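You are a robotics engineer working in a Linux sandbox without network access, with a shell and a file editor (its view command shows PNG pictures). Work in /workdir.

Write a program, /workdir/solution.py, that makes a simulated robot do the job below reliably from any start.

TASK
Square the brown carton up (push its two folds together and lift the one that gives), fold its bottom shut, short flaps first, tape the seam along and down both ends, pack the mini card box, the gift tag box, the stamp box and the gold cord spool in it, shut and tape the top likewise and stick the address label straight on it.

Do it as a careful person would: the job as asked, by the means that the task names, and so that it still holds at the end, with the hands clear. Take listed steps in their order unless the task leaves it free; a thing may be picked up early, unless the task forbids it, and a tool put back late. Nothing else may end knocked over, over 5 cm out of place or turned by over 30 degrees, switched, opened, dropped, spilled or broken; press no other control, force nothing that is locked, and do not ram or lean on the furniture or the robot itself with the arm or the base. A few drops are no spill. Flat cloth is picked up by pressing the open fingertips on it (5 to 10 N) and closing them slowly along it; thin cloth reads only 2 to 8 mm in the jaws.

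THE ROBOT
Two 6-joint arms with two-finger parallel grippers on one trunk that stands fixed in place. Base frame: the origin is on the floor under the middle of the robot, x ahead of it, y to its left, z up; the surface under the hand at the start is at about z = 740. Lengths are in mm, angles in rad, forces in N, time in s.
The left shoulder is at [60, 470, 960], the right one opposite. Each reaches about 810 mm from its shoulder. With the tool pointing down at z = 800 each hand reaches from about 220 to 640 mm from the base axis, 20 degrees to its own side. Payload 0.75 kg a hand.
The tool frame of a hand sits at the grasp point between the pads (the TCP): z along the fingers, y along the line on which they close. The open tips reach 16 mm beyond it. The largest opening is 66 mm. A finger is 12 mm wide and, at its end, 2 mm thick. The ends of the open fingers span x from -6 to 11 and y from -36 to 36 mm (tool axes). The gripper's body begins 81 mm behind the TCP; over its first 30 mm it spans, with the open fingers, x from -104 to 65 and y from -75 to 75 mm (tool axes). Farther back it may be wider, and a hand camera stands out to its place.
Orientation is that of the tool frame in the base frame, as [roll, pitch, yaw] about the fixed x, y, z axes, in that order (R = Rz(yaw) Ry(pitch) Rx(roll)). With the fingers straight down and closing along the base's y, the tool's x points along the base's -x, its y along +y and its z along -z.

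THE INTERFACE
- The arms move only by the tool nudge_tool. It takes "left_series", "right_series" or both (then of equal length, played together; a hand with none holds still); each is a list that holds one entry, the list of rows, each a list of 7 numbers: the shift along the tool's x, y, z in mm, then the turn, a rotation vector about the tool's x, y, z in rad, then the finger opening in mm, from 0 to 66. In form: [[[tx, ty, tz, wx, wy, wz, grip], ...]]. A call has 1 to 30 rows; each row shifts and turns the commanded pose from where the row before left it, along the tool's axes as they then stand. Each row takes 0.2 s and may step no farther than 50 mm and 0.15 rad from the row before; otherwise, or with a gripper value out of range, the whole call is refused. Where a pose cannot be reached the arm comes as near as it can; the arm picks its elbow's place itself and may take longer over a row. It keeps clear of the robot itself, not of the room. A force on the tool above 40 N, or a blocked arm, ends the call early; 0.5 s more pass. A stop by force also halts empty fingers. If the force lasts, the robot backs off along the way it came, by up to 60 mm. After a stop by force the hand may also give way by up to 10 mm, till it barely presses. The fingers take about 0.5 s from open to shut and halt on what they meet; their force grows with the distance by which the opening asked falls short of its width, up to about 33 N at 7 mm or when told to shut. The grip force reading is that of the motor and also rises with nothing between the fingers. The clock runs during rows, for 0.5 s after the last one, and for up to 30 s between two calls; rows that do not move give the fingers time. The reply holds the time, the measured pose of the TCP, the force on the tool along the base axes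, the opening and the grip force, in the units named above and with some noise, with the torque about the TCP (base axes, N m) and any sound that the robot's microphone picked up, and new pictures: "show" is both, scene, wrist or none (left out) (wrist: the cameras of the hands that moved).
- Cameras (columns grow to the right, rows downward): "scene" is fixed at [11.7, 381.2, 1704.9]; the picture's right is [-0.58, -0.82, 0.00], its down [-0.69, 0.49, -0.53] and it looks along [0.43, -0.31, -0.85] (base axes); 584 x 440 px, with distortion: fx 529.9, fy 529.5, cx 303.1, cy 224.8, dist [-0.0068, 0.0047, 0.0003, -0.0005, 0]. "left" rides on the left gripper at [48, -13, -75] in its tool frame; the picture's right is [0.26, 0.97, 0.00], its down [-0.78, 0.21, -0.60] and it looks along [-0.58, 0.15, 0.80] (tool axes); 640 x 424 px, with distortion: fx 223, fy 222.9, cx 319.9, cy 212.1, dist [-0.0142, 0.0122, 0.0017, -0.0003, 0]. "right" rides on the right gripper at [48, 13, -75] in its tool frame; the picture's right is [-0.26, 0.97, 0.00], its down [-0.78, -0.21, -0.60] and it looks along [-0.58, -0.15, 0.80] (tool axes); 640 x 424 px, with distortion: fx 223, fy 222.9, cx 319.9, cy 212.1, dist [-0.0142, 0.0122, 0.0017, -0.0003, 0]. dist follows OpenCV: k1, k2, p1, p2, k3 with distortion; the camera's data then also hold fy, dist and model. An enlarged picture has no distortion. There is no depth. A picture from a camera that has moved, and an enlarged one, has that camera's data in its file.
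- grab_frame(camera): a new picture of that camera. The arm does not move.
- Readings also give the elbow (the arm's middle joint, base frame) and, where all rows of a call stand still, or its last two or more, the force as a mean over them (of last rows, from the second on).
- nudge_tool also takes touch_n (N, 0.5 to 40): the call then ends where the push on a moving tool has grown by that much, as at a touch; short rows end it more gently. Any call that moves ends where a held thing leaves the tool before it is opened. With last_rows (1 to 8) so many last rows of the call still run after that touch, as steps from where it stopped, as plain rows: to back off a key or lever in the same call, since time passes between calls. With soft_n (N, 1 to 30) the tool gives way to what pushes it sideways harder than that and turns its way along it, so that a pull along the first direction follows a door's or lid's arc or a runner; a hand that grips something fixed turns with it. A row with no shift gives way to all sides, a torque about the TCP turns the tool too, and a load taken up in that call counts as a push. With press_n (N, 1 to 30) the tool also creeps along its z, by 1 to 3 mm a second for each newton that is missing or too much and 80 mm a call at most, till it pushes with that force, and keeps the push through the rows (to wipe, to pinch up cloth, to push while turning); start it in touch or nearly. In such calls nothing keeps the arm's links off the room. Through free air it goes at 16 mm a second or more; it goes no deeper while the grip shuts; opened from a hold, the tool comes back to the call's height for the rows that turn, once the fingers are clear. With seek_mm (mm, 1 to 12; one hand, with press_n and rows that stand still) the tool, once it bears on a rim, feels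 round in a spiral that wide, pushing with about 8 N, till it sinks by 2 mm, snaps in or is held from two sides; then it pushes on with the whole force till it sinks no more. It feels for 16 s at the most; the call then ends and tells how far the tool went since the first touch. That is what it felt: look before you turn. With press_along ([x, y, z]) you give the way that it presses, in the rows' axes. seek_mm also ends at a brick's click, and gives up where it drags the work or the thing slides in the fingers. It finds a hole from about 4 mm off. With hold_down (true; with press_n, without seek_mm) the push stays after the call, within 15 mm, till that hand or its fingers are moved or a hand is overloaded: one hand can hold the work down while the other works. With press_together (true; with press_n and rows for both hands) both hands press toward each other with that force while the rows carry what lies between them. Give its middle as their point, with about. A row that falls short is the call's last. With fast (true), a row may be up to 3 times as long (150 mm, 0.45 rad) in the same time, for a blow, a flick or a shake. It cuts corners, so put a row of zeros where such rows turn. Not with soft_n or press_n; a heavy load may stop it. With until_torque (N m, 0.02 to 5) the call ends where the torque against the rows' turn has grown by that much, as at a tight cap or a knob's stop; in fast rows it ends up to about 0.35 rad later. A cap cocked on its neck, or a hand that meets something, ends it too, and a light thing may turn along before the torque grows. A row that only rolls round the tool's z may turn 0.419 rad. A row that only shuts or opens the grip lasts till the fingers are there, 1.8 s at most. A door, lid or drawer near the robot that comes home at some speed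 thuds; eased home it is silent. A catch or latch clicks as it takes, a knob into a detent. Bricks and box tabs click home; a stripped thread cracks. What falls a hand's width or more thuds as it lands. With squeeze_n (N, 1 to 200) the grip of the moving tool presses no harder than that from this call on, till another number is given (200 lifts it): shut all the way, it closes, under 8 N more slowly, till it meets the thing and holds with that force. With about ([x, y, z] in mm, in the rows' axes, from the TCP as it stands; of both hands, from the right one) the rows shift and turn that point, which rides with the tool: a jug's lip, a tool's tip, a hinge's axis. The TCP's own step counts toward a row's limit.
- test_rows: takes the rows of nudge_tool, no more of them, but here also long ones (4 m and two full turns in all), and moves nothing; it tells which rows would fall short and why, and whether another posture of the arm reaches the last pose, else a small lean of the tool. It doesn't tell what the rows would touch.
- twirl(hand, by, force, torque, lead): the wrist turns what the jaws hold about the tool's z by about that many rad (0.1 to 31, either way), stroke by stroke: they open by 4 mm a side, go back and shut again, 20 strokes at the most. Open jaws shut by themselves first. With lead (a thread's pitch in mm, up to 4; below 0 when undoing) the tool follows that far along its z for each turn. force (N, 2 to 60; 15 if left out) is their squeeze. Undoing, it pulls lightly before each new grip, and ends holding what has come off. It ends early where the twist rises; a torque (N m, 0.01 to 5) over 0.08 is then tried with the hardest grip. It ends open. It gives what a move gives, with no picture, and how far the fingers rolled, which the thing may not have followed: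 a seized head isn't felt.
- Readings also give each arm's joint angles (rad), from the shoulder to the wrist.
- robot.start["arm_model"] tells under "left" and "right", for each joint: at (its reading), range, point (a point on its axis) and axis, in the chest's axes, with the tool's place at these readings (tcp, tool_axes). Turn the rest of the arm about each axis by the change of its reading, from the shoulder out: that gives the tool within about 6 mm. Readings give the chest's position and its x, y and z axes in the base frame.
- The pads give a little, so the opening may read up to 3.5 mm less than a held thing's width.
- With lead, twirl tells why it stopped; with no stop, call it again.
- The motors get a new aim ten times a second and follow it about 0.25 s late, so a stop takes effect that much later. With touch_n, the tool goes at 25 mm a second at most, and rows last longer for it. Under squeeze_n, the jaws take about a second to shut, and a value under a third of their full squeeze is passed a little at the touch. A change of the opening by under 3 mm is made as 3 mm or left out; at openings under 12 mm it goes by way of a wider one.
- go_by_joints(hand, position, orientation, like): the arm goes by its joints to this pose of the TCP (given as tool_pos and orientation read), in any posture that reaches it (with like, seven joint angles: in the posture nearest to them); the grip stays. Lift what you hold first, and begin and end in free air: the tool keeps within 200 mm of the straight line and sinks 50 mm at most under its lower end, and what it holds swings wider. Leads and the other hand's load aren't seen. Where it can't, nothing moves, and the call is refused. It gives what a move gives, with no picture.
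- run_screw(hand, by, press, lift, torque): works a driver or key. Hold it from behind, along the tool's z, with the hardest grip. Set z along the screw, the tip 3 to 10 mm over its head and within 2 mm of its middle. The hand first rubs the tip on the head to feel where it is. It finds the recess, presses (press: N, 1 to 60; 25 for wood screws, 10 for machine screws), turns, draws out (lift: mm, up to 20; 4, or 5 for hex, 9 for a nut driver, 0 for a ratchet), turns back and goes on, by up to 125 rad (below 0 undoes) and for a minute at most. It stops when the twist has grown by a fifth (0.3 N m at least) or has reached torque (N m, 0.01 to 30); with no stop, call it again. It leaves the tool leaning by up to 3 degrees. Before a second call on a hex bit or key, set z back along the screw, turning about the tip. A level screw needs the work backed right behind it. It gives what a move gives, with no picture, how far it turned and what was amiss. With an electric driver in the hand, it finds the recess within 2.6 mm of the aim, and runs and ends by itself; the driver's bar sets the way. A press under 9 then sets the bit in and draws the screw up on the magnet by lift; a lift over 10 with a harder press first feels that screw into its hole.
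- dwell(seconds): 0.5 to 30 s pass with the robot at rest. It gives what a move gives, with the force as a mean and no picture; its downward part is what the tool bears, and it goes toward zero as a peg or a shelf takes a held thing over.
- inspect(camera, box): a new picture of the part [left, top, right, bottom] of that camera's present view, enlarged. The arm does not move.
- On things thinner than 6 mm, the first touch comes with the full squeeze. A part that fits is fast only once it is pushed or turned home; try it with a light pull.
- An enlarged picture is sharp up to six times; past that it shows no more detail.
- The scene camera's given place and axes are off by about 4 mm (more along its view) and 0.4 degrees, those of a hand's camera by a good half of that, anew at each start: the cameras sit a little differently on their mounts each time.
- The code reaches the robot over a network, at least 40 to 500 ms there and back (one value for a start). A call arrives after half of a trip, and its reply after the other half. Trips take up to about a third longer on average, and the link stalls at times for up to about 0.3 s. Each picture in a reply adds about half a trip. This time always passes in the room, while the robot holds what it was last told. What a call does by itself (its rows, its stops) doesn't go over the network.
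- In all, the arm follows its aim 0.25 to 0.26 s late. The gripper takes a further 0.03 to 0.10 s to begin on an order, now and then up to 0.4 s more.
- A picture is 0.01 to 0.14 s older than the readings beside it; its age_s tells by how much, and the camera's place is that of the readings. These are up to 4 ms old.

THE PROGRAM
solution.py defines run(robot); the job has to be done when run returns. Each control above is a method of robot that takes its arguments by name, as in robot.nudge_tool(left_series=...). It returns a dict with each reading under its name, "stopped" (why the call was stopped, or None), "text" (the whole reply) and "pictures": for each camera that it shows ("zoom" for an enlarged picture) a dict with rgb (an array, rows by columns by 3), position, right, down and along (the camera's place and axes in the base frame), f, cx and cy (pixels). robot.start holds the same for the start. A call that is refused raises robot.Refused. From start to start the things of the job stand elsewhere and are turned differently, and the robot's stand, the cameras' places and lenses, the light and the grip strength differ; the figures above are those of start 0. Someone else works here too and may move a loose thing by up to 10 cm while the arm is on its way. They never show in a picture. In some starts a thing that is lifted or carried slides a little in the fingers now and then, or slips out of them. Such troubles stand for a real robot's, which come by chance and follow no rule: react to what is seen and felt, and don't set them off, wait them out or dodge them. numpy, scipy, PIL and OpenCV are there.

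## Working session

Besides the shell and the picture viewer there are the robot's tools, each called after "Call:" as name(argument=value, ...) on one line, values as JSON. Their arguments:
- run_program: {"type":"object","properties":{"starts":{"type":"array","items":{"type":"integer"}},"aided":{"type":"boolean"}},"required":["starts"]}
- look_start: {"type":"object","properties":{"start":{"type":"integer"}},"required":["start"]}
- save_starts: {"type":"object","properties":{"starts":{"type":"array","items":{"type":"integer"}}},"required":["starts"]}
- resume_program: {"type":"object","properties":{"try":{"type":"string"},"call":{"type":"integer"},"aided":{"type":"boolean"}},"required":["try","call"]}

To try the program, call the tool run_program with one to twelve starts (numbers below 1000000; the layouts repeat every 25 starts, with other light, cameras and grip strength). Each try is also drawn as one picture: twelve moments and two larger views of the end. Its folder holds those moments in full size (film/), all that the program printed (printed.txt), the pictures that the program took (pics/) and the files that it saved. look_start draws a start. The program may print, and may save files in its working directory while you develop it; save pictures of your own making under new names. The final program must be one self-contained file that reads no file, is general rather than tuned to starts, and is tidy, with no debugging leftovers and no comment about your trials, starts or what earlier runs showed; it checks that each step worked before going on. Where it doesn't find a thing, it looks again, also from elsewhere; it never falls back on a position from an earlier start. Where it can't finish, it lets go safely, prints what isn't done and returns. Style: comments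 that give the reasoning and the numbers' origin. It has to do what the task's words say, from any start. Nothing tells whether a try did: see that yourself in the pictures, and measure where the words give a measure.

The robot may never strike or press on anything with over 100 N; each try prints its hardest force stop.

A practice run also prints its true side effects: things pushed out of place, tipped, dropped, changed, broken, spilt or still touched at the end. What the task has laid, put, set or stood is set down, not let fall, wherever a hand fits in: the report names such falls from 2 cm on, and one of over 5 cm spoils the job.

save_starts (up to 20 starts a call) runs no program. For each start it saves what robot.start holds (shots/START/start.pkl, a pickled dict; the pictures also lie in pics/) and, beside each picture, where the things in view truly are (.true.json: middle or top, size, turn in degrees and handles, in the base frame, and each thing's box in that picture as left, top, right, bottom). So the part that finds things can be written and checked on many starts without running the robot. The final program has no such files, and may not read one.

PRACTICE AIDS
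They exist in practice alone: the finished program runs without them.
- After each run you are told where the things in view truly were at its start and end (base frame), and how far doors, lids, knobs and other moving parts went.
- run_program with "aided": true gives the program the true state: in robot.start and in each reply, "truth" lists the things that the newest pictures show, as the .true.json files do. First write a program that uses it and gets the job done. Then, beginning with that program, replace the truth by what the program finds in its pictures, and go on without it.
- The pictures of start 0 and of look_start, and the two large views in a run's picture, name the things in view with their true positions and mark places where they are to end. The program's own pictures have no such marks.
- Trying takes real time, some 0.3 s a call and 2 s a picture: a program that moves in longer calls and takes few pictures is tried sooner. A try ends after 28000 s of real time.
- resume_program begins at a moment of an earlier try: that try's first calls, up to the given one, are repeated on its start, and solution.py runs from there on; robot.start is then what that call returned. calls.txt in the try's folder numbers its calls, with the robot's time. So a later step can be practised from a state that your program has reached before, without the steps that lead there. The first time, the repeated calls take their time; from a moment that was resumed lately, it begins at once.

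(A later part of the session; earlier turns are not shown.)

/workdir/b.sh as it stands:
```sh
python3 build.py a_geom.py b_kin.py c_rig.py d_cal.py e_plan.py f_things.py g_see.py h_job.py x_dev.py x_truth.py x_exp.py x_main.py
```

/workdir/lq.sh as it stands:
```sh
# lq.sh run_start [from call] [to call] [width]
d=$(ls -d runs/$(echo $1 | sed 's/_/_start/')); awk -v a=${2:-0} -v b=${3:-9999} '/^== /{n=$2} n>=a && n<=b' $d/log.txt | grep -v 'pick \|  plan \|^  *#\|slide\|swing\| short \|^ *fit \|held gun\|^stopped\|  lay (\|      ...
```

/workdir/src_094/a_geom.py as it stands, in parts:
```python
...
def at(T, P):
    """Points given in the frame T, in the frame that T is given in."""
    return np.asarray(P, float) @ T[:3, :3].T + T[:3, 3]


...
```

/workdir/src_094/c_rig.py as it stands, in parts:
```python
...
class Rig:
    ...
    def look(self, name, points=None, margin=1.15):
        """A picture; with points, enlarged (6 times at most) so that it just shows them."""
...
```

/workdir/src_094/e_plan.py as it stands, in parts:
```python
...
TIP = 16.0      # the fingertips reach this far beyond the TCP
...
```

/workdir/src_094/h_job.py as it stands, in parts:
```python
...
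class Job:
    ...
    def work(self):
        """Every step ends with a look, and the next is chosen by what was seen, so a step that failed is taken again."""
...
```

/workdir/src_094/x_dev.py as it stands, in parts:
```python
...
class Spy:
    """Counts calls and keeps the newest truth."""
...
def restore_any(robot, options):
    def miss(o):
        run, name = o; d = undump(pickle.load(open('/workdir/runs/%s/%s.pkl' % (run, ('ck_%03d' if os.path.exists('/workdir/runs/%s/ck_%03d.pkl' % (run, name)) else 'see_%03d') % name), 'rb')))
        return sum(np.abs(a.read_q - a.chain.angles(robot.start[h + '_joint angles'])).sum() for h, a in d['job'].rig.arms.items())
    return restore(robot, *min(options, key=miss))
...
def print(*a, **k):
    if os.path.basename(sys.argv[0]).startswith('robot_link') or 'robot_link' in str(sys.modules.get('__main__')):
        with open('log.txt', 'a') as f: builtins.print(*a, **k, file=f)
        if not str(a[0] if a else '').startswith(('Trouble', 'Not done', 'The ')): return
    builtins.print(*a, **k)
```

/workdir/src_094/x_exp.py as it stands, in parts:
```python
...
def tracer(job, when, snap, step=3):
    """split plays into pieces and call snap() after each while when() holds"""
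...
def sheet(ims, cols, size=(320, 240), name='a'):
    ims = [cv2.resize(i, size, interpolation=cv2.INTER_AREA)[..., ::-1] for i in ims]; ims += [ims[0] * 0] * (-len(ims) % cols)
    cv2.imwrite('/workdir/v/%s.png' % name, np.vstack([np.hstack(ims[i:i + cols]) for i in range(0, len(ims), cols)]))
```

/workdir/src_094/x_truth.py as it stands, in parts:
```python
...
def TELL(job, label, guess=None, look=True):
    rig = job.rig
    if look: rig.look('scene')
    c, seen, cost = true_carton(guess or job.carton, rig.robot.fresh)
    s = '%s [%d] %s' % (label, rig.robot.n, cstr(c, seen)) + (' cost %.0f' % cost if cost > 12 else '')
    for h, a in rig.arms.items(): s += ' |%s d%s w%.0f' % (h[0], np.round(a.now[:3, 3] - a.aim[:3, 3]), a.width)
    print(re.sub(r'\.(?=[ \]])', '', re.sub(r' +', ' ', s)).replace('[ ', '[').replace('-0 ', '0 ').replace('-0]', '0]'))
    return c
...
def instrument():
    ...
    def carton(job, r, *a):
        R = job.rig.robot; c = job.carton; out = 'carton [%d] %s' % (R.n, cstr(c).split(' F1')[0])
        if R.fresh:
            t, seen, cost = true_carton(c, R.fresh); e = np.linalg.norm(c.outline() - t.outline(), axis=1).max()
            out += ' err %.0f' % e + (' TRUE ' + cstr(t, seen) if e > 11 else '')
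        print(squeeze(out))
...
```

```bash
cd /workdir; cat src/g_see.py; cat src/x_dev.py src/x_exp.py src/x_main.py
```

```text
# ---------------------------------------------------------------------------
# Seeing. The carton has nearly the table's colour, so things are measured by their edges: a model of boxes
# and cylinders is moved till its visible edges lie on edges in the pictures.
# ---------------------------------------------------------------------------
FOUND, GONE = 0.48, 0.33      # shares of a model's edges on edges of the picture: a true match has about 0.7, chance 0.2
TURNS = 12      # directions into which edges are sorted
# Bounds on log(red / green) and on log(blue / green). The cameras' colour casts shift these by less than 0.1.
COLOURS = {"blue": (-9, -0.1, 0.2, 9), "green": (-9, -0.35, -9, -0.15), "red": (0.6, 9, -0.4, 9), "amber": (0.26, 0.7, -9, -0.52),
           "brown": (0.08, 0.36, -0.6, -0.17), "grey": (-0.22, 0.14, -0.16, 0.2), "white": (-0.2, 0.2, -0.17, 0.2), "dark": (-0.25, 0.16, -0.16, 0.25)}


def stroke(angle, reach):
    """Filter that averages along a line."""
    v, u = np.mgrid[-reach:reach + 1, -reach:reach + 1]
    weight = np.maximum(0, 1 - np.abs(v * np.cos(angle) - u * np.sin(angle))) * (np.hypot(u, v) <= reach + 0.3)
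    return (weight / weight.sum()).astype(np.float32)


def find_edges(rgb):
    """For each direction across an edge, the pixels on such edges. Wood grain and shadows are soft and are left out."""
    tone = cv2.GaussianBlur(np.sqrt(rgb.astype(np.float32) + 60), (0, 0), 0.7)
    tone -= cv2.GaussianBlur(tone, (0, 0), 2.2)
    du, dv = (cv2.Sobel(tone, -1, *order, scale=1 / 8) for order in ((1, 0), (0, 1)))
    angles = np.arange(TURNS) * np.pi / TURNS
    slopes = []
    for a in angles:
        slope = cv2.filter2D(cv2.addWeighted(du, np.cos(a), dv, np.sin(a), 0), -1, stroke(a + np.pi / 2, 5))
        slopes.append(cv2.sqrt(cv2.transform(slope * slope, np.ones((1, 3)))))
    steepest = np.max(slopes, 0)
    floor = np.maximum(np.maximum(0.7 * steepest, 0.45 * cv2.dilate(steepest, np.ones((7, 7)))), 2.2 * np.median(steepest[::4, ::4]))
    return [(slope >= cv2.dilate(slope, (stroke(a, 2) > 0.08).astype(np.uint8))) & (slope > floor) for a, slope in zip(angles, slopes)]


class Sight:
    """A view made ready for fitting: how far each pixel is from an edge of each direction, and what the arms hide."""

    def __init__(self, view, arms):
        self.view = view
        self.apart = np.vstack([cv2.distanceTransform(np.uint8(~e), cv2.DIST_L2, cv2.DIST_MASK_PRECISE) for e in find_edges(view.rgb)]) ** 2
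        self.depth = np.full(view.rgb.shape[:2], 1e4, np.float32)
        balls = np.vstack([np.c_[at(inv(view.T), middles[0]), radii] for middles, radii, _ in (arm_balls(arm, arm.q, arm.width, False) for arm in arms)])
        for x, y, z, radius in balls[np.argsort(-balls[:, 2])]:
            if z > radius + 10:
                spot = view.f * np.array([x, y]) / z + view.centre
                cv2.circle(self.depth, tuple(map(int, spot)), int(view.f * (1.15 * radius + 2) / z), z, -1)
        self.depth[:4] = self.depth[-4:] = self.depth[:, :4] = self.depth[:, -4:] = 0
        self.tone = np.log(cv2.GaussianBlur(view.rgb, (0, 0), 1.0).astype(np.float32) + 8)
        self.wood = np.median(np.r_[self.tone[self.coloured(self.tone, "brown"), 1], np.log(130)])

    def coloured(self, tone, colour):
        red, blue = tone[..., 0] - tone[..., 1], tone[..., 2] - tone[..., 1]
        a, b, c, d = COLOURS[colour]
        like = (red > a) & (red < b) & (blue > c) & (blue < d)
        return like & ((tone[..., 1] > self.wood - 0.1) == (colour == "white")) if colour in ("white", "dark") else like

    def tones(self, P):
        return sample(self.tone, self.view.project(P))

    def shows(self, P):
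        """Whether points are in the picture and not behind an arm."""
        return sample(self.depth, self.view.project(P)) > np.abs((P - self.view.eye) @ self.view.T[:3, 2])

    def normals(self, P, along):
        step = self.view.project(P + along) - self.view.project(P)
        angle = np.arctan2(step[:, 0], -step[:, 1])
        return np.c_[np.cos(angle), np.sin(angle)], np.round(angle / np.pi * TURNS) % TURNS

    def misses(self, P, normal, turn):
        """How far (mm) the points are from the nearest edge of their direction: across their own edge, and in all."""
        view = self.view
        uv = np.clip(view.project(P), 2, view.size - 3)
        uv[..., 1] += turn * view.size[1]
        before, behind = sample(self.apart, uv - normal), sample(self.apart, uv + normal)
        scale = np.maximum((P - view.eye) @ view.T[:3, 2], 1) / view.f
        return (before - behind) / 4 * scale, np.sqrt(np.maximum((before + behind) / 2 - 1.5, 0)) * scale


def solid_edges(half, eye, step):
    """Points on the edges of a box, or on the rims and the outline of a cylinder, and their directions."""
    def spaced(reach):
        count = int(2 * reach / step + 0.5)
        return (np.arange(count) + 0.5) * 2 * reach / max(count, 1) - reach

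    if len(half) == 3:
        rows = [(np.roll([s, a * half[k - 2], b * half[k - 1]], k), np.eye(3)[k]) for k in range(3) for a in (-1, 1) for b in (-1, 1) for s in spaced(half[k])]
    else:
        radius, height = half
        grazing = np.arccos(min(1.0, radius / np.hypot(*eye[:2])))
        rows = [(radius * level(a) + z * Z, level(a + np.pi / 2)) for a in spaced(np.pi * radius) / radius for z in (-height, height)]
        rows += [(radius * level(heading(eye) + a) + z * Z, Z) for a in (-grazing, grazing) for z in spaced(height)]
    return np.reshape(rows, (-1, 2, 3)).transpose(1, 0, 2)


def unhidden(P, eye, solids):
    """Whether the eye sees the points past the solids, which count as 0.4 mm smaller so as not to hide their own edges."""
    free = np.ones(len(P), bool)
    for T, half in solids:
        p, half = at(inv(T), P), np.maximum(half - 0.4, 0.02)
        d = at(inv(T), eye) - p + 1e-6
        flat = slice(0 if len(half) == 3 else -1, None)
        middle, reach = -p[:, flat] / d[:, flat], half[flat] / np.abs(d[:, flat])
        enter, leave = (middle - reach).max(1), (middle + reach).min(1)
        if len(half) == 2:
            square = (d[:, :2] ** 2).sum(1)
            middle = -(p[:, :2] * d[:, :2]).sum(1) / square
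            reach = np.sqrt(np.maximum(middle ** 2 - ((p[:, :2] ** 2).sum(1) - half[0] ** 2) / square, 0))
            enter, leave = np.maximum(enter, middle - reach), np.minimum(leave, middle + reach)
        free &= np.maximum(enter, 0) >= np.minimum(leave, 1)
    return free


class Outline:
    """The edges of some solids that one sight shows past the solids in `screens`."""

    def __init__(self, sight, solids, screens, step):
        eye = sight.view.eye
        pieces = [solid_edges(half, at(inv(T), eye), step) for T, half in solids]
        self.sight, self.owner = sight, np.repeat(np.arange(len(solids)), [piece.shape[1] for piece in pieces])
        self.local, along = np.concatenate(pieces, 1)
        P = self.points(solids)
        along = np.einsum("nij,nj->ni", np.array([T[:3, :3] for T, _ in solids])[self.owner], along)
        seen = unhidden(P, eye, screens) & ((P - eye) @ sight.view.T[:3, 2] > 20)
        # Where one board goes on from another, no edge shows.
        seen &= sum((np.abs(at(inv(T), P)) < half + 0.5).all(1) for T, half in screens if half[0] == BOARD / 2) < 2
        self.owner, self.local, self.P = self.owner[seen], self.local[seen], P[seen]
        self.normal, self.turn = sight.normals(self.P, along[seen])

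    def points(self, solids):
        frames = np.array([T for T, _ in solids])[self.owner]
        return np.einsum("nij,nj->ni", frames[:, :3, :3], self.local) + frames[:, :3, 3]

    def across(self):
        """The directions in which the points have to move by 1 mm to cross their edges by 1 mm in the picture."""
        view = self.sight.view
        slant = ((view.project(self.P) - view.centre) * self.normal).sum(1) / view.f
        return np.c_[self.normal, -slant] @ view.T[:3, :3].T

    def hits(self, P=None, within=1.5):
        """For each point, whether it is in view, and how well (0 to 1) it lies on an edge."""
        P = self.P if P is None else P
        shown = self.sight.shows(P)
        return shown, shown * np.exp(-0.5 * (self.sight.misses(P, self.normal, self.turn)[1] / within) ** 2)

    def score(self, P=None, within=1.5):
        """Points on edges, less what chance would give."""
        shown, hit = self.hits(P, within)
        return (hit - (0.17 + 0.04 * within) * shown).sum(-1)


def fit(sights, shape, spread, others, step=6.0, tries=400):
    """The numbers x, each about as large as its spread, for which the solids shape(x) best match the sights.

    Random tries are scored, and the best of them are drawn onto the nearest edges with ever less tolerance. With several
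    sights, each may also be shifted by some 2 mm, which is what the calibration leaves.
    Returns x, the score, and the share of the visible edges that were found, which tends to 0.4 where few are in view.
    """
    count, dice = len(spread), np.random.default_rng(0)
    spread = np.r_[spread, np.full(3 * len(sights), 2.0 if len(sights) > 1 else 0.01)]
    x = np.zeros(len(spread))       # in units of the spread
    for tolerances in ((10, 7, 5, 3.5, 2.5, 2), (4, 2.5, 1.8, 1.5, 1.5)):
        solids = shape((x * spread)[:count])
        nudged = [shape((x * spread)[:count] + 0.01 * change) for change in np.diag(spread[:count])]
        outlines, slopes = [Outline(sight, solids, solids + others, step) for sight in sights], []
        for k, outline in enumerate(outlines):
            slope = np.zeros((len(x),) + outline.P.shape)
            slope[:count] = [(outline.points(some) - outline.P) / 0.01 for some in nudged]
            slope[count + 3 * k:count + 3 * k + 3] = spread[-1] * np.eye(3)[:, None]
            slopes.append(slope)
        base = np.r_[x[:count], 0 * x[count:]]

        def placed(xs):
            return [(outline, outline.P + np.tensordot(xs - base, slope, 1)) for outline, slope in zip(outlines, slopes)]

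        def best(xs, number, within):
            return xs[np.argsort(0.5 * (xs ** 2).sum(1) - sum(outline.score(P, within) for outline, P in placed(xs)))[:number]]

        xs = x[None]
        if tries:
            xs = np.vstack([x, best(np.pad(dice.normal(size=(tries, count)), ((0, 0), (0, len(x) - count))), 15, 5.0)])
        J = np.vstack([np.einsum("kni,ni->nk", slope, outline.across()) for outline, slope in zip(outlines, slopes)])
        for tolerance in tolerances:
            across, apart, shown = np.concatenate([(*o.sight.misses(P, o.normal, o.turn), o.sight.shows(P)) for o, P in placed(xs)], -1)
            weighted = J.T * (shown / (1 + (apart / tolerance) ** 2) ** 2 / tolerance ** 2)[:, None]
            xs = xs + np.linalg.solve(weighted @ J + np.eye(len(x)), weighted @ across[..., None] - xs[..., None])[..., 0]
        x, tries = best(xs, 1, 1.5)[0], 0
    shown, hit = np.concatenate([outline.hits(P) for outline, P in placed(x)], 1)
    return (x * spread)[:count], sum(outline.score(P) for outline, P in placed(x)), (hit.sum() + 4) / (shown.sum() + 10)


def moved(T, x):
    """The frame shifted by x[:3] and turned by x[3:6] (degrees), along and about the base's axes."""
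    return pose(T[:3, 3] + x[:3], rot(np.asarray(x[3:6]) * DEG) @ T[:3, :3])


def search(sights, thing, T, reach, step):
    """The two likeliest frames of a thing, of those that are T shifted along the table within the reach, and turned."""
    shifts = np.mgrid[-reach:reach + 1:5.0, -reach:reach + 1:5.0, :1].reshape(3, -1, 1).transpose(1, 2, 0)
    found = []
    for turn in thing.turns:
        F = moved(T, [0, 0, 0, 0, 0, turn])
        like = np.max([[sight.coloured(sight.tones(at(F, P) + shifts), colour).mean(-1) for colour, P in thing.patches.items()] for sight in sights], 0).mean(0)
        near = like > 0.7 * like.max() - 1e-6
        outlines = [Outline(sight, placed(F, thing.solids), placed(F, thing.solids), step) for sight in sights]
        like = 0.5 * like[near] + 2 * sum(o.score(o.P + shifts[near], 4.0) for o in outlines) / (sum(len(o.P) for o in outlines) + 1)
        found.append((like.max(), shifted(F, shifts[near][like.argmax(), 0])))
    return [F for _, F in sorted(found, key=lambda pair: -pair[0])[:2]]


def colour_share(sights, T, patches, others):
    """The share of each patch that some sight shows in its colour, of what is in view; the mean of these."""
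    shares = []
    for colour, points in patches.items():
        P = at(T, points)
        shown = np.array([sight.shows(P) & unhidden(P, sight.view.eye, others) for sight in sights])
        right = shown & [sight.coloured(sight.tones(P), colour) for sight in sights]
        shares += [right.any(0).sum() / shown.any(0).sum()] if shown.any(0).mean() > 0.25 else []
    return np.mean(shares or 0.0)


def match(sights, thing, T, others, reach, step=6.0):
    """The best frame for a thing that lies level, at T or within the reach of it, and the shares of its edges and of its
    colours that are seen there."""
    fits = []
    for F in [T] + search(sights, thing, T, reach, step * step / 3.5):
        x, score, share = fit(sights, lambda x: placed(moved(F, x), thing.solids), [5, 5, 2, 0.3, 0.3, 4], others, step)
        colours = colour_share(sights, moved(F, x), thing.patches, others)
        fits.append((max(score, 0) * (0.2 + colours) * (1.15 if F is T else 1), moved(F, x), share, colours))
    return max(fits, key=lambda found: found[0])[1:]


def find(*where):
    """As match, but gives just the frame, or None if the thing is not there."""
    F, share, colours = match(*where)
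    return F if share > max(FOUND, 1.1 - colours) else None


def fit_carton(sights, guess, others):
    """The carton near the guess, its score and the share of its edges that were found."""
    def refined(carton, tries):
        def varied(x):
            return carton.but(T=moved(carton.T, x), skew=carton.skew + x[6] * DEG, folds=dict(enumerate(carton.folds[0] + x[7:] * DEG)))

        spread = [8, 8, 1, 0.2, 0.2, 3] + [0.3] * 5 if carton.skew < 4 * DEG else [8, 8, 3, 1, 1, 3, 4] + [0.3 if carton.taped[0] else 6] * 4
        x, score, share = fit(sights, lambda x: varied(x).solids(), spread, others, 12.0, tries)
        return varied(x), score, share

    carton, score, share = refined(refined(guess, 400)[0], 200)
    if share < GONE or carton.skew < 45 * DEG or carton.taped[0]:
        return carton, score, share
    # A flap may stand far from where it was expected, so each is tried at all its angles.
    angles = np.arange(-60, 140, 2.5) * DEG
    for wall in (1, 3, 0, 2):
        if wall == 0 and carton.folds[0, [1, 3]].min() > 35 * DEG:
            break       # the long flaps hide the short ones
        screens = others + [carton.plate(i, end=end) for i in range(4) for end in (0, 1) if (i, end) != (wall, 0)] + carton.walls()
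        votes = np.zeros(len(angles))
        for sight in sights:
            outline = Outline(sight, [carton.plate(wall, a) for a in angles], screens, 24.0)
            shown, hit = outline.hits(within=2.5)
            votes += np.bincount(outline.owner, hit - 0.3 * shown, len(angles))
        if votes.max() > 4 + votes[np.abs(angles - carton.folds[0, wall]) < 4 * DEG].max(initial=0):
            other = refined(carton.but(folds={wall: angles[votes.argmax()]}), 0)
            if other[1] > score + 12:
                carton, score, share = other
    return carton, score, share


def carton_tracks(sights, carton):
    """Tracks for the calibration: the middles of the carton's boards, as each single sight shows them."""
    def shape(x):
        return carton.but(T=moved(carton.T, x)).boxes()

    tracks = []
    for k, sight in enumerate(sights):
        x, _, share = fit([sight], shape, [8, 8, 5, 1, 1, 2], [])
        P = np.array([T[:3, 3] for T, _ in shape(x)])
        tracks += [(n, k, *sight.view.project(P[n]), 0.7, carton.boxes()[n][0][2, 3]) for n in np.flatnonzero(sight.shows(P)) if share > FOUND]
    return np.reshape(tracks, (-1, 6))


def search_carton(sights, guesses, others, reach):
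    """As fit_carton, for a carton that is shaped like one of the guesses but may stand well off its place. The open tube
    looks alike from both ends, so a later guess has to be clearly better than an earlier one."""
    best = None, 0, 0
    for guess in guesses:
        for F in search(sights, guess.thing(), pose(guess.T[:3, 3]), reach, 40.0):
            best = max(best, fit_carton(sights, guess.carried(F), others), key=lambda found: found[1] * (1.1 if found is best else 1))
    return best


def tape_gaps(sights, carton, others):
    """At how many of 21 places, along the seam of end 0 and down both walls, the tape is seen to be missing.

    In light and in shade, log(red / blue) is higher by 0.6 or more on the tape than on the board beside it.
    """
    top, end = WALL_HALF[1] + BOARD + 1, LONG / 2 + BOARD + 1
    places = np.array([(x, 0, top) for x in np.linspace(-104, 104, 15)] + [(x, 0, top - down) for x in (-end, end) for down in (10, 18, 26)])
    P = at(carton.T, (places[:, None] + np.outer([-13, 13, -42, 42], Y)).reshape(-1, 3))
    seen, taped = np.zeros((2, len(places)), bool)
    for sight in sights:
        toward = at(inv(carton.T), sight.view.eye) - places
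        facing = np.where(places[:, 2] == top, toward[:, 2], toward[:, 0] * np.sign(places[:, 0])) > 0.25 * np.linalg.norm(toward, axis=1)
        shown = facing & (sight.shows(P) & unhidden(P, sight.view.eye, others)).reshape(-1, 4).all(1)
        yellow = (sight.tones(P) @ [1, 0, -1]).reshape(-1, 4)
        seen |= shown
        NOTE("  tape", sight.view.name, *np.where(shown, np.round(10 * (yellow[:, :2].min(1) - yellow[:, 2:].mean(1))).astype(int).astype(str), "-"))
        taped |= shown & (yellow[:, :2].min(1) - yellow[:, 2:].mean(1) > 0.33)
    NOTE("tape", "".join("-.T"[int(a) + int(b)] for a, b in zip(seen, taped)))
    return (seen & ~taped).sum()

import re, pickle, os, sys, json, traceback, time as _time
np.set_printoptions(linewidth=200, suppress=True, precision=2)
_dbg = []
def DEBUG(d): _dbg.append(d)
class Spy:
    """Counts calls and keeps the newest truth."""
    def __init__(self, robot, n=0):
        self._r, self.n, self.start, self.Refused, self.truth, self.log = robot, n, robot.start, robot.Refused, {}, []
        self.since = {}; self._take(robot.start)
    def _take(self, r):
        self.last = r
        if 'time_s' in r: self.t = r['time_s']
        if r.get('pictures'):
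            self.fresh = {t['name']: t for t in r.get('truth') or []}
            self.truth.update(self.fresh); self.since.update(self.fresh)
        else: self.since = {}
    def __getattr__(self, name):
        f = getattr(self._r, name)
        def g(**kw):
            r = f(**kw); self.n += 1; self._take(r)
            extra = [l for l in r['text'].split('\n') if not re.fullmatch(r'stops so far: \d+, the hardest at \d+ N', l) and not l.startswith(('left_', 'right_', 'time_s', 'chest', 'left joints', 'right joints'))]
            if name == 'nudge_tool' and extra: print('   [call %d] %s' % (self.n, ' | '.join(extra)[:300]))
            return r
        return g
def dump(obj):
    if isinstance(obj, (Rig, Arm, Chain, View)) or type(obj).__name__ in ('Job', 'Carton', 'Gun'):
        return ('#obj', type(obj).__name__, {k: dump(v) for k, v in obj.__dict__.items() if k not in ('robot', 'left', 'right') and not callable(v)})
    if type(obj).__name__ == 'Held': return ('#held', obj.arm.name) + tuple(obj[1:])
    if isinstance(obj, dict): return {k: dump(v) for k, v in obj.items()}
    if isinstance(obj, (list, tuple)): return type(obj)(dump(v) for v in obj)
    return obj
def undump(d):
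    if isinstance(d, tuple) and len(d) == 3 and isinstance(d[0], str) and d[0] == '#obj':
        o = object.__new__(globals()[d[1]]); o.__dict__.update(undump(d[2]))
        if d[1] == 'Job' and getattr(o, 'held', None): o.held = Held(o.rig.arms[o.held[1]], *o.held[2:])
        if d[1] == 'Carton': o.__dict__.setdefault('taped', (False, bool(o.folds[1, 1] > 1)))
        if d[1] == 'Rig': o.left, o.right = o.arms['left'], o.arms['right']
        return o
    if isinstance(d, dict): return {k: undump(v) for k, v in d.items()}
    if isinstance(d, (list, tuple)): return type(d)(undump(v) for v in d)
    return d

def checkpoint(job, name):
    """Save the state so that a later run can resume here."""
    n = job.rig.robot.n
    pickle.dump(dump(dict(job=job, n=n, truth=job.rig.robot.truth)), open('ck_%s.pkl' % name, 'wb'))
    print('== checkpoint %s at call %d, t=%.1f' % (name, n, job.rig.robot.t))
def restore_any(robot, options):
    def miss(o):
        run, name = o; d = undump(pickle.load(open('/workdir/runs/%s/%s.pkl' % (run, ('ck_%03d' if os.path.exists('/workdir/runs/%s/ck_%03d.pkl' % (run, name)) else 'see_%03d') % name), 'rb')))
        return sum(np.abs(a.read_q - a.chain.angles(robot.start[h + '_joint angles'])).sum() for h, a in d['job'].rig.arms.items())
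    return restore(robot, *min(options, key=miss))
def restore(robot, run, name):
    d = undump(pickle.load(open('/workdir/runs/%s/%s.pkl' % (run, ('ck_%03d' if os.path.exists('/workdir/runs/%s/ck_%03d.pkl' % (run, name)) else 'see_%03d') % name), 'rb'))); d.setdefault('n', name)
    job = d['job']; job.rig.robot = Spy(robot, d['n']); job.rig.robot.truth = d['truth'] | job.rig.robot.truth
    for h, a in job.rig.arms.items():
        was = a.read_q; a.read(robot.start)
        if np.abs(was - a.read_q).max() > 0.01: print('!! resume mismatch', h, was, a.read_q)
    return job
def keep(name, obj): pickle.dump(dump(obj), open(name + '.pkl', 'wb'))
def tell(rig, label='', look=True):
    """Print the carton's true state."""
    if look: rig.look('scene')
    T = rig.robot.fresh; s = label + ' [%d]' % rig.robot.n
    if 'brown carton' in T: c = T['brown carton']; s += ' C %s yaw %s tilt %s' % (c['centre'], c['yaw'], c['tilt'])
    if 'brown carton inside' in T: s += ' in %s' % T['brown carton inside']['top']
    for n, t in sorted(T.items()):
        if 'now' in t and abs(t['now']) > 0.5 and n not in ('brown carton back wall',): s += ' %s=%d' % (''.join(w[0] if w not in ('back',) else 'K' for w in n.split()[2:]), t['now'])
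    for h, a in rig.arms.items(): s += ' |%s d%s F%s w%.0f' % (h[0], np.round(a.now[:3, 3] - a.aim[:3, 3]), np.round(a.force), a.width)
    print(s)
def gun_truth(rig):
    t = rig.robot.fresh.get('red tape gun'); return t and {k: t[k] for k in ('centre', 'yaw', 'tilt', 'handles') if k in t}

import builtins
def print(*a, **k):
    if os.path.basename(sys.argv[0]).startswith('robot_link') or 'robot_link' in str(sys.modules.get('__main__')):
        with open('log.txt', 'a') as f: builtins.print(*a, **k, file=f)
        if not str(a[0] if a else '').startswith(('Trouble', 'Not done', 'The ')): return
    builtins.print(*a, **k)
def tip(p,z,x=None,y=None): return tip_pose(p,axes(z,x=x,y=y))
def gunpose(p,eps,t=-X):
    a=np.cross(Z,t); return pose(p,axes(a,x=-(np.cos(eps*DEG)*t+np.sin(eps*DEG)*Z)))
def gerr(job):
    rig=job.rig; g=gun_truth(rig); G=rig.right.now@inv(job.grip)
    if g:
        c,h=at(inv(G),g['centre']),at(inv(G),g['handles'][0]); d=c-h
        print('      gun err',np.round(c-[-142,48.5,-1]),'swivel %.1f pry %.1f'%(np.arctan2(d[2],d[0])/DEG,np.arctan2(d[1],d[0])/DEG-10.25),'roller',np.round(G[:3,3]))
def gfix(job,look=False,take=True):
    rig=job.rig
    if look: rig.look('scene')
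    g=gun_truth(rig)
    if not g: print('no gun'); return
    H=rig.right.now; P=at(inv(H),[g['centre'],g['handles'][0]]); P0=np.array([[-142,48.5,-1],[-236,33,-1]]); g0=gun_grip(0)
    def f(x):
        G=inv(g0)@pose(x[:3])@turn_about(GUN_HELD,[0,x[3]/100,x[4]/100]); return G
    x=least_squares(lambda x:np.r_[(at(f(x),P0)-P).ravel(),x[:3]*.1],np.zeros(5)).x
    job.grip=inv(f(x)) if take else job.grip; c=job.carton; far=c.T[:3,0]*np.sign(c.T[0,0]); F=pose(c.T[:3,3],axes(Z,x=far)); G=inv(F)@H@f(x)
    print('      gun t%.0f'%rig.robot.t,np.round(x[:3]),'swivel %.1f pry %.1f'%(-x[3]/100/DEG,x[4]/100/DEG),'roller',np.round(G[:3,3]),'axis',np.round(G[:3,2]/DEG),'elev %.0f'%(np.arctan2(-G[2,0],G[0,0])/DEG),'F',rig.right.force)

def tracer(job, when, snap, step=3):
    """split plays into pieces and call snap() after each while when() holds"""
    rig = job.rig; play = rig.play
    def spy(joints, **o):
        if not when(): return play(joints, **o)
        n = len(next(iter(joints.values())))
        for k in range(0, n, step):
            if not play({h: q[k:k + step] for h, q in joints.items()}, **o): return False
            snap()
        return True
    rig.play = spy
def sheet(ims, cols, size=(320, 240), name='a'):
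    ims = [cv2.resize(i, size, interpolation=cv2.INTER_AREA)[..., ::-1] for i in ims]; ims += [ims[0] * 0] * (-len(ims) % cols)
    cv2.imwrite('/workdir/v/%s.png' % name, np.vstack([np.hstack(ims[i:i + cols]) for i in range(0, len(ims), cols)]))
RESUME = []
STOP = None
def run(robot):
    instrument()
    job = restore_any(robot, RESUME) if RESUME else Job(Spy(robot))
    try: job.work()
    except Stop: pass
```

```bash
cd /workdir; cat src/x_truth.py; cat sv.py; sh lq.sh 094_106 50 120 200 | uniq | head -30
```

```text
WALLS = ('right', 'back', 'left', 'front')
def sym(c, k):
    """the 4 relabelings of a carton (each is its own inverse)"""
    if k & 1: c = c.upended()
    if k & 2: c = Carton(c.T @ pose(R=rz(np.pi)), c.skew, c.folds[:, [2, 3, 0, 1]], c.taped)
    return c
def true_carton(guess, T):
    def res(x, c0):
        c = Carton(c0.T @ pose(x[:3], rot(x[3:6] / 100)), c0.skew + x[6] / 100, c0.folds); r = [x * 0.003]
        for i, w in enumerate(WALLS):
            t = T.get('brown carton' if i == 3 else 'brown carton %s wall' % w)
            if t: r.append(c.wall(i)[:3, 3] - t['centre'])
            if t and 'axis' in t: r.append(30 * np.cross(c.T[:3, 2], t['axis']))
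            if t and i in (0, 2): r.append([2 * (c.skew / DEG - t['now'])])
            if t and i == 1: r.append([2 * (180 - c.skew / DEG - t['now'])])
            for e, n in enumerate(('bottom', 'top')):
                t = T.get('brown carton %s %s flap' % (w, n))
                if t: r += [c.flap(i, end=e)[:3, 3] - t['pivot'], 0.5 * (at(c.flap(i, t['now'] * DEG, e), [0, 0, 40]) - t['centre'])]
        return np.concatenate(r)
    fits = [(least_squares(res, np.zeros(7), args=(sym(guess, k),), method='lm' if len(res(np.zeros(7), guess)) > 7 else 'trf'), k) for k in range(4)]
    f, k = min(fits, key=lambda f: f[0].cost + 1e-3 * (f[0].x ** 2).sum()); c0 = sym(guess, k); x = f.x
    c = Carton(c0.T @ pose(x[:3], rot(x[3:6] / 100)), c0.skew + x[6] / 100, c0.folds, c0.taped); seen = np.zeros((2, 4))
    for i, w in enumerate(WALLS):
        for e, n in enumerate(('bottom', 'top')):
            t = T.get('brown carton %s %s flap' % (w, n))
            if t: c.folds[e, i] = t['now'] * DEG; seen[e, i] = 1
    return sym(c, k), sym(Carton(c.T, c.skew, seen), k).folds, f.cost
def cstr(c, seen=np.ones((2, 4))):
    f = lambda e: ','.join('%d' % round(a / DEG) if s else '?' for a, s in zip(c.folds[e], seen[e]))
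    return 'K%s hd %.0f up%s skew %.0f F0[%s] F1[%s]' % (np.round(c.T[:3, 3]), heading(c.T[:3, 0]) / DEG, np.round(c.T[2, :3] / DEG), c.skew / DEG, f(0), f(1))
def TELL(job, label, guess=None, look=True):
    rig = job.rig
    if look: rig.look('scene')
    c, seen, cost = true_carton(guess or job.carton, rig.robot.fresh)
    s = '%s [%d] %s' % (label, rig.robot.n, cstr(c, seen)) + (' cost %.0f' % cost if cost > 12 else '')
    for h, a in rig.arms.items(): s += ' |%s d%s w%.0f' % (h[0], np.round(a.now[:3, 3] - a.aim[:3, 3]), a.width)
    print(re.sub(r'\.(?=[ \]])', '', re.sub(r' +', ' ', s)).replace('[ ', '[').replace('-0 ', '0 ').replace('-0]', '0]'))
    return c
def NOTE(*a):
    def f(v):
        if isinstance(v, np.ndarray) and v.shape == (3, 3): return 'z%s y%s' % (np.round(v[:, 2], 2), np.round(v[:, 1], 2))
        if isinstance(v, tuple): return '(' + ','.join(f(u) for u in v) + ')'
        return '%.2f' % v if isinstance(v, float) else str(v)
    print('  ', *map(f, a))
def WHY(arm, poses, scenes, width=0.0):
    Q = []
    for T in poses: Q.append(arm.solve(T))
    M, r, w = arm_balls(arm, Q, width); out = []
    for k, (m, q) in enumerate(zip(M, Q)):
        sc = scenes if isinstance(scenes, Obstacles) else scenes[k]
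        s = r + w - sc.distance(m); i = s.argmax()
        if s[i] > 1 or strain(arm, q) > 0.3: out.append('#%d short %.0f ball%s at%s strain %.1f%s' % (k, s[i], np.round(at(inv(poses[k]), m[i])).astype(int), np.round(m[i]).astype(int), strain(arm, q), np.round(q / DEG).astype(int)))
    for o in out[:4]: print('      ', re.sub(' +', ' ', o))
def squeeze(s): return re.sub(r'\.(?=[ \]])', '', re.sub(' +', ' ', s)).replace('[ ', '[').replace('-0 ', '0 ').replace('-0]', '0]')
TRUE = {'tape gun': 'red tape gun', 'label feeder': 'address label', 'label': 'address label', 'tray': 'goods tray'}
def true_frame(n, T):
    t = T.get(TRUE.get(n, n))
    if t: return pose([*t['centre'][:2], TABLE + THINGS[n].height], rz(t['yaw'] * DEG)) @ (pose([139, -50, 0]) if 'gun' in n else pose(R=rz(np.pi / 2)) @ pose(-57 * X) if 'label' in n else HERE)
def instrument():
    def wrap_(name, after=None, before=None):
        f = getattr(Job, name)
        def g(job, *a, **k):
            if before: before(job, *a)
            r = f(job, *a, **k)
            if after: after(job, r, *a)
            return r
        g.__name__ = name; setattr(Job, name, g)
    def record(job, S, *a):
        R = job.rig.robot; R.fresh = dict(R.since); fr = sys._getframe(2); kind = fr.f_code.co_name
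        keep('see_%03d' % R.n, dict(kind=kind, views=[x.view for x in S], truth=R.fresh, job=job))
    def carton(job, r, *a):
        R = job.rig.robot; c = job.carton; out = 'carton [%d] %s' % (R.n, cstr(c).split(' F1')[0])
        if R.fresh:
            t, seen, cost = true_carton(c, R.fresh); e = np.linalg.norm(c.outline() - t.outline(), axis=1).max()
            out += ' err %.0f' % e + (' TRUE ' + cstr(t, seen) if e > 11 else '')
        print(squeeze(out))
    def located(job, r, hand, names, *a):
        out = 'located [%d]' % job.rig.robot.n
        for n in names:
            F, G = job.places[n], true_frame(n, job.rig.robot.fresh); out += ' %s %s %.0f' % (n[:5], np.round(F[:2, 3]), heading(F[:3, 0]) / DEG)
            if G is not None: out += ' e%s' % np.round(F[:3, 3] - G[:3, 3])
        print(squeeze(out))
    def gun(job, r, *a):
        G = inv(job.seam_frame()) @ job.rig.right.now @ inv(job.grip); out = '   roller [%d] %s axis %s w%.0f' % (job.rig.robot.n, np.round(G[:3, 3]), np.round(G[:3, 2] / DEG), job.rig.right.width)
        g = job.rig.robot.fresh.get('red tape gun')
        if g: out += ' err %s' % np.round(at(G, [[-139, 50, -1], [-233, 33, -1]]) - at(inv(job.seam_frame()), [g['centre'], g['handles'][0]])).ravel()
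        print(squeeze(out))
    def step(job, r, *a):
        R = job.rig.robot; keep('ck_%03d' % R.n, dict(job=job, n=R.n, truth=R.truth)); print('== %d %s %s' % (R.n, r[0].__name__, ' '.join(map(str, r[1:]))))
        if STOP and (r[0].__name__, job.carton and job.carton.taped[1]) == STOP: raise Stop
    wrap_('sights', record); wrap_('see_carton', carton); wrap_('seek_carton', carton); wrap_('hold_shut', carton); wrap_('locate', located); wrap_('see_held_gun', gun); wrap_('next_step', step)
class Stop(Exception): pass
# sv.py cols scale run:NNN[:viewidx] ... -> v/a.png
exec(open('/workdir/off.py').read())
ims=[]
for a in sys.argv[3:]:
    p=a.split(':'); d=load(glob.glob('runs/%s/see_%03d.pkl'%(p[0].replace('_','_start'),int(p[1])))[0])
    ims+=[v.rgb for k,v in enumerate(d['views']) if len(p)<3 or str(k) in p[2]]
save('a',ims,int(sys.argv[1]),float(sys.argv[2]))
== 61 square_up ; room [469. 208.] -79.72 3.38 -> [485. 200.] -78.00 2.75 6.71
[73] K[502 122 747] hd -77  skew 2 F0[0,0,0,0] err 1
 square 4.00 z[ 0.69 0.16 -0.71] y[-0.69 -0.16 -0.71] (-92,0,10,1)
 floor [-0.71 2.8 ] [-1.58 -2.03]
 down [ 24.11 -123.18 3.25]
 under [267.01 -86.19 2.62] [-6.6 -8. 3.4]
 seek 0
[99] K[485 200 824] hd -77  skew 90 F0[0,0,0,0] err 517 TRUE K[278 377 874] hd -164 up[-19 5 54] skew 74 F0[1,-1,1,-1] 
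 seek 0
[107] K[485 200 824] hd -77  skew 90 F0[0,0,0,0] err 517 TRUE K[278 377 874] hd -164 up[-19 5 54] skew 74 F0[1,-1,1,-1] 
 seek 0.26
 seek 0.31
[115] K[485 200 824] hd -77  skew 90 F0[0,0,0,0] err 517 TRUE K[278 377 873] hd -164 up[-19 5 54] skew 74 F0[1,-1,1,-1] 
 seek 0
 seek 0.29
[123] K[485 200 824] hd -77  skew 90 F0[0,0,0,0] err 517 TRUE K[278 377 873] hd -164 up[-19 5 54] skew 74 F0[?,-1,1,-1] 
Trouble: the cameras do not find the carton.
 seek 0
 seek 0.31
[127] K[485 200 824] hd -77  skew 90 F0[0,0,0,0] err 517 TRUE K[278 377 873] hd -163 up[-19 5 54] skew 74 F0[?,-1,1,-1] 
 seek 0
 seek 0.26
[135] K[485 200 824] hd -77  skew 90 F0[0,0,0,0] err 517 TRUE K[278 378 873] hd -164 up[-19 5 54] skew 74 F0[1,-1,1,-1] 
 seek 0
[143] K[485 200 824] hd -77  skew 90 F0[0,0,0,0] err 517 TRUE K[278 378 873] hd -164 up[-19 5 54] skew 74 F0[1,-1,1,-1] 
 seek 0.26
 seek 0.29
[151] K[485 200 824] hd -77  skew 90 F0[0,0,0,0] err 516 TRUE K[278 378 873] hd -163 up[-19 5 54] skew 74 F0[1,-1,1,-1] 
 seek 0
 seek 0.28
```

View /workdir/runs/094_start106/film.png

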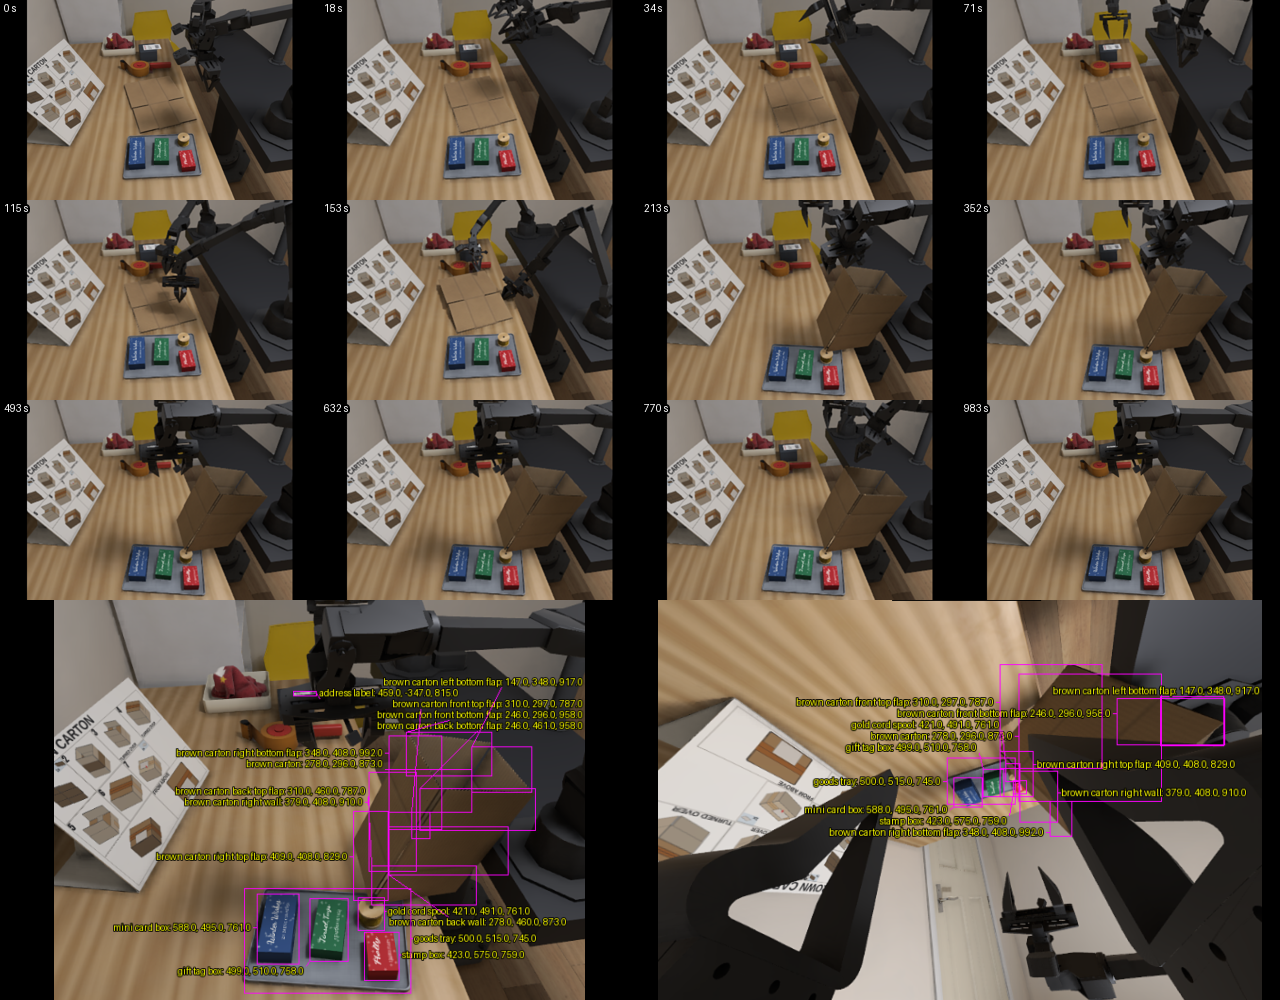

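```bash
cd /workdir; sed -n 70,100p runs/094_start106/calls.txt | cut -c1-150; cat > src/x_main.py <<'E'
RESUME = [('094_start106', 73)]
STOP = ('stand_up', False)
def run(robot):
    instrument()
    job = restore_any(robot, RESUME) if RESUME else Job(Spy(robot))
    ims = []; on = [False]
    job.make_room = lambda: None
    def when():
        return job.carton.skew > 1 and len(ims) < 12
    def snap():
        v = job.rig.look('scene', np.array([[250, 450, 740], [650, 0, 740], [400, 200, 1000]])); ims.append(v.rgb); TELL(job, 't', look=False)
        print('    Ltip', np.round(at(job.rig.left.now, TIP * Z)), job.rig.left.force, 'Rtip', np.round(at(job.rig.right.now, TIP * Z)))
        sheet(ims, 4)
        if len(ims) == 12: raise Stop
    tracer(job, when, snap, 3)
    try: job.work()
    except Stop: pass
E
sh b.sh
```

```text
70 127.8 s nudge_tool
71 127.9 s inspect
72 128.2 s inspect
73 128.5 s inspect
74 136.2 s nudge_tool
75 137.1 s nudge_tool
76 137.2 s inspect
77 137.6 s inspect
78 140.3 s nudge_tool
79 142.2 s nudge_tool
80 143.8 s nudge_tool
81 145.2 s nudge_tool
82 146.9 s nudge_tool
83 148.7 s nudge_tool
84 150.4 s nudge_tool
85 152.6 s nudge_tool
86 159.3 s nudge_tool
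87 162.3 s nudge_tool
88 165.4 s nudge_tool
89 167.0 s nudge_tool
90 169.0 s nudge_tool
91 176.3 s nudge_tool
92 177.5 s nudge_tool
93 179.6 s nudge_tool
94 179.7 s inspect
95 180.0 s inspect
96 180.3 s inspect
97 180.9 s grab_frame
98 181.2 s inspect
99 181.5 s inspect
100 212.8 s nudge_tool
```

Call:
resume_program(try="094_start106", call=73, aided=true)

```text
start 106: the program ran to its end; ended at 185 s after 39 calls; force stops 0; side effects: none; picture: runs/095_start106/film.png
truly, at the start (base frame, mm): brown carton middle [470.0, 208.0, 742.0], turned -80.0 degrees; mini card box middle [593.0, 449.0, 761.0], turned -93.0 degrees; brown carton inside top [426.0, 200.0, 823.0], turned -80.0 degrees; gift tag box middle [503.0, 452.0, 758.0], turned -98.0 degrees; stamp box middle [420.0, 508.0, 759.0], turned -91.0 degrees; gold cord spool middle [411.0, 413.0, 761.0], turned 85.0 degrees; address label middle [459.0, -347.0, 815.0], turned -88.0 degrees; brown carton back bottom flap middle [408.0, 34.0, 751.0], turned to 0.0 degrees (shut 90.0, open 0.0); brown carton left bottom flap middle [378.0, 222.0, 748.0], turned to 0.0 degrees (shut 90.0, open 0.0); brown carton front bottom flap middle [380.0, 192.0, 742.0], turned to 0.0 degrees (shut 90.0, open 0.0); brown carton left wall middle [464.0, 238.0, 748.0], turned to 2.0 degrees (shut 90.0, open 0.0); brown carton back wall middle [498.0, 51.0, 751.0], turned to 178.0 degrees (shut 90.0, open 0.0); goods tray middle [504.0, 457.0, 745.0], turned -95.0 degrees; brown carton left top flap middle [550.0, 253.0, 748.0], turned to 0.0 degrees (shut 90.0, open 0.0); brown carton front top flap middle [559.0, 224.0, 742.0], turned to 0.0 degrees (shut 90.0, open 0.0); brown carton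 back top flap middle [588.0, 67.0, 751.0], turned to 0.0 degrees (shut 90.0, open 0.0)
truly, at the end (base frame, mm): brown carton middle [488.0, 203.0, 742.0], turned -78.0 degrees; mini card box middle [593.0, 449.0, 761.0], turned -93.0 degrees; brown carton inside top [444.0, 194.0, 824.0], turned -78.0 degrees; gift tag box middle [503.0, 452.0, 758.0], turned -98.0 degrees; stamp box middle [420.0, 508.0, 759.0], turned -91.0 degrees; gold cord spool middle [411.0, 413.0, 761.0], turned 85.0 degrees; address label middle [459.0, -347.0, 815.0], turned -88.0 degrees; brown carton back bottom flap middle [400.0, 178.0, 906.0], turned to -0.7 degrees (shut 90.0, open 0.0); brown carton right bottom flap middle [426.0, 73.0, 823.0], turned to 1.5 degrees (shut 90.0, open 0.0); brown carton back wall middle [489.0, 197.0, 905.0], turned to 92.3 degrees (shut 90.0, open 0.0); brown carton left bottom flap middle [380.0, 291.0, 824.0], turned to 0.3 degrees (shut 90.0, open 0.0); brown carton right wall middle [511.0, 90.0, 824.0], turned to 87.7 degrees (shut 90.0, open 0.0); brown carton front bottom flap middle [398.0, 184.0, 742.0], turned to -0.0 degrees (shut 90.0, open 0.0); brown carton back top flap middle [579.0, 215.0, 905.0], turned to 0.0 degrees (shut 90.0, open 0.0); brown carton right top flap middle [597.0, 108.0, 823.0], turned to -0.0 degrees (shut 90.0, open 0.0); brown carton left wall middle [466.0, 309.0, 824.0], turned to 87.7 degrees (shut 90.0, open 0.0)
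truly, parts that move: brown carton back bottom flap turns from 90 (shut) to 0 (open) degrees: 0 at the start, -0.7 to 0.5 on the way, -0.7 at the end; brown carton left bottom flap turns from 90 (shut) to 0 (open) degrees: 0 at the start, 0 to 0.4 on the way, 0.3 at the end; brown carton front bottom flap turns from 90 (shut) to 0 (open) degrees: 0 at the start, -0.4 to 0 on the way, -0 at the end; brown carton left wall turns from 90 (shut) to 0 (open) degrees: 2 at the start, 2 to 135 on the way, 87.7 at the end; brown carton back wall turns from 90 (shut) to 0 (open) degrees: 178 at the start, 45 to 178 on the way, 92.3 at the end; brown carton left top flap turns from 90 (shut) to 0 (open) degrees: 0 at the start, 0 to 0 on the way, 0 at the end; brown carton front top flap turns from 90 (shut) to 0 (open) degrees: 0 at the start, 0 to 0.4 on the way, 0.4 at the end; brown carton back top flap turns from 90 (shut) to 0 (open) degrees: 0 at the start, 0 to 0 on the way, 0 at the end
```

```bash
cd /workdir; cat runs/095_start106/log.txt | sed 's/F0.*F1[^|]*//' | cut -c1-170
```

```text
== 73 square_up 
   square 3.96 z[ 0.69  0.15 -0.71] y[-0.69 -0.15 -0.71] (-92,0,10,1)
   unmoved carton 0.84 [-0.  1. -0.] 0.76
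   floor [-0.66  0.99] [-0.95 -3.69]
   down [  22.19 -123.15    2.59]
   under [265.68 -86.12   1.99] [-6.4 -9.5  3.3]
t [90] K[489 200 824] hd -78 up[0 57 0] skew 88 |l d[2 -1 3] w0 |r d[0 0 -1] w66
    Ltip [370. 151. 751.] [ 1.5 -1.  -5.6] Rtip [431.   6. 906.]
t [92] K[489 200 824] hd -78 up[0 57 0] skew 88 |l d[2 -1 3] w0 |r d[0 0 -1] w66
    Ltip [370. 151. 751.] [ 1.4 -2.1 -6.6] Rtip [431.   6. 906.]
t [94] K[489 200 824] hd -78 up[0 57 0] skew 88 |l d[0 0 1] w0 |r d[0 0 -1] w66
    Ltip [345. 148. 765.] [ 3.3 -6.6 -6.8] Rtip [431.   6. 906.]
t [96] K[489 200 824] hd -78 up[0 57 0] skew 88 |l d[0 1 0] w0 |r d[0 0 -1] w66
    Ltip [334. 146. 793.] [ 2.4 -6.1 -7.1] Rtip [431.   6. 906.]
t [98] K[489 200 824] hd -78 up[0 57 0] skew 88 |l d[0 0 0] w0 |r d[0 0 -1] w66
    Ltip [330. 145. 803.] [ 2.6 -6.  -5.5] Rtip [431.   6. 906.]
   pick look left 0.16 (112,46,0)
   pick look right 0.08 (-112,46,0)
t [100] K[488 200 824] hd -78 up[0 57 0] skew 88 |l d[1 0 1] w0 |r d[1 1 1] w66
    Ltip [334. 163. 825.] [-0.6  1.2 -4. ] Rtip [402.  24. 942.]
t [102] K[488 200 824] hd -78 up[0 57 0] skew 88 |l d[1 0 1] w0 |r d[1 0 0] w66
    Ltip [327. 177. 845.] [-0.4  0.5 -4.6] Rtip [382.  26. 971.]
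t [104] K[488 200 824] hd -78 up[0 57 0] skew 88 |l d[1 0 1] w0 |r d[0 0 0] w66
    Ltip [313. 182. 868.] [-0.6  1.5 -5.2] Rtip [ 374.   20. 1003.]
t [106] K[488 200 824] hd -78 up[0 57 0] skew 88 |l d[0 0 1] w0 |r d[0 1 2] w66
    Ltip [294. 178. 893.] [-0.2  0.5 -6.3] Rtip [ 377.    7. 1042.]
t [108] K[488 200 824] hd -78 up[0 57 0] skew 88 |l d[0 0 0] w0 |r d[0 -1 0] w66
    Ltip [274. 168. 925.] [-0.3  0.1 -4.6] Rtip [ 379.   -0. 1056.]
t [110] K[488 200 824] hd -78 up[0 57 0] skew 88 |l d[0 0 0] w0 |r d[0 -1 0] w66
    Ltip [254. 154. 966.] [-0.6  0.1 -5.9] Rtip [ 379.   -0. 1056.]
t [112] K[488 200 824] hd -78 up[0 57 0] skew 88 |l d[-1 0 -1] w0 |r d[0 -1 0] w66
    Ltip [ 233.  139. 1017.] [-0.7 -0.2 -5.3] Rtip [ 379.   -0. 1056.]
```

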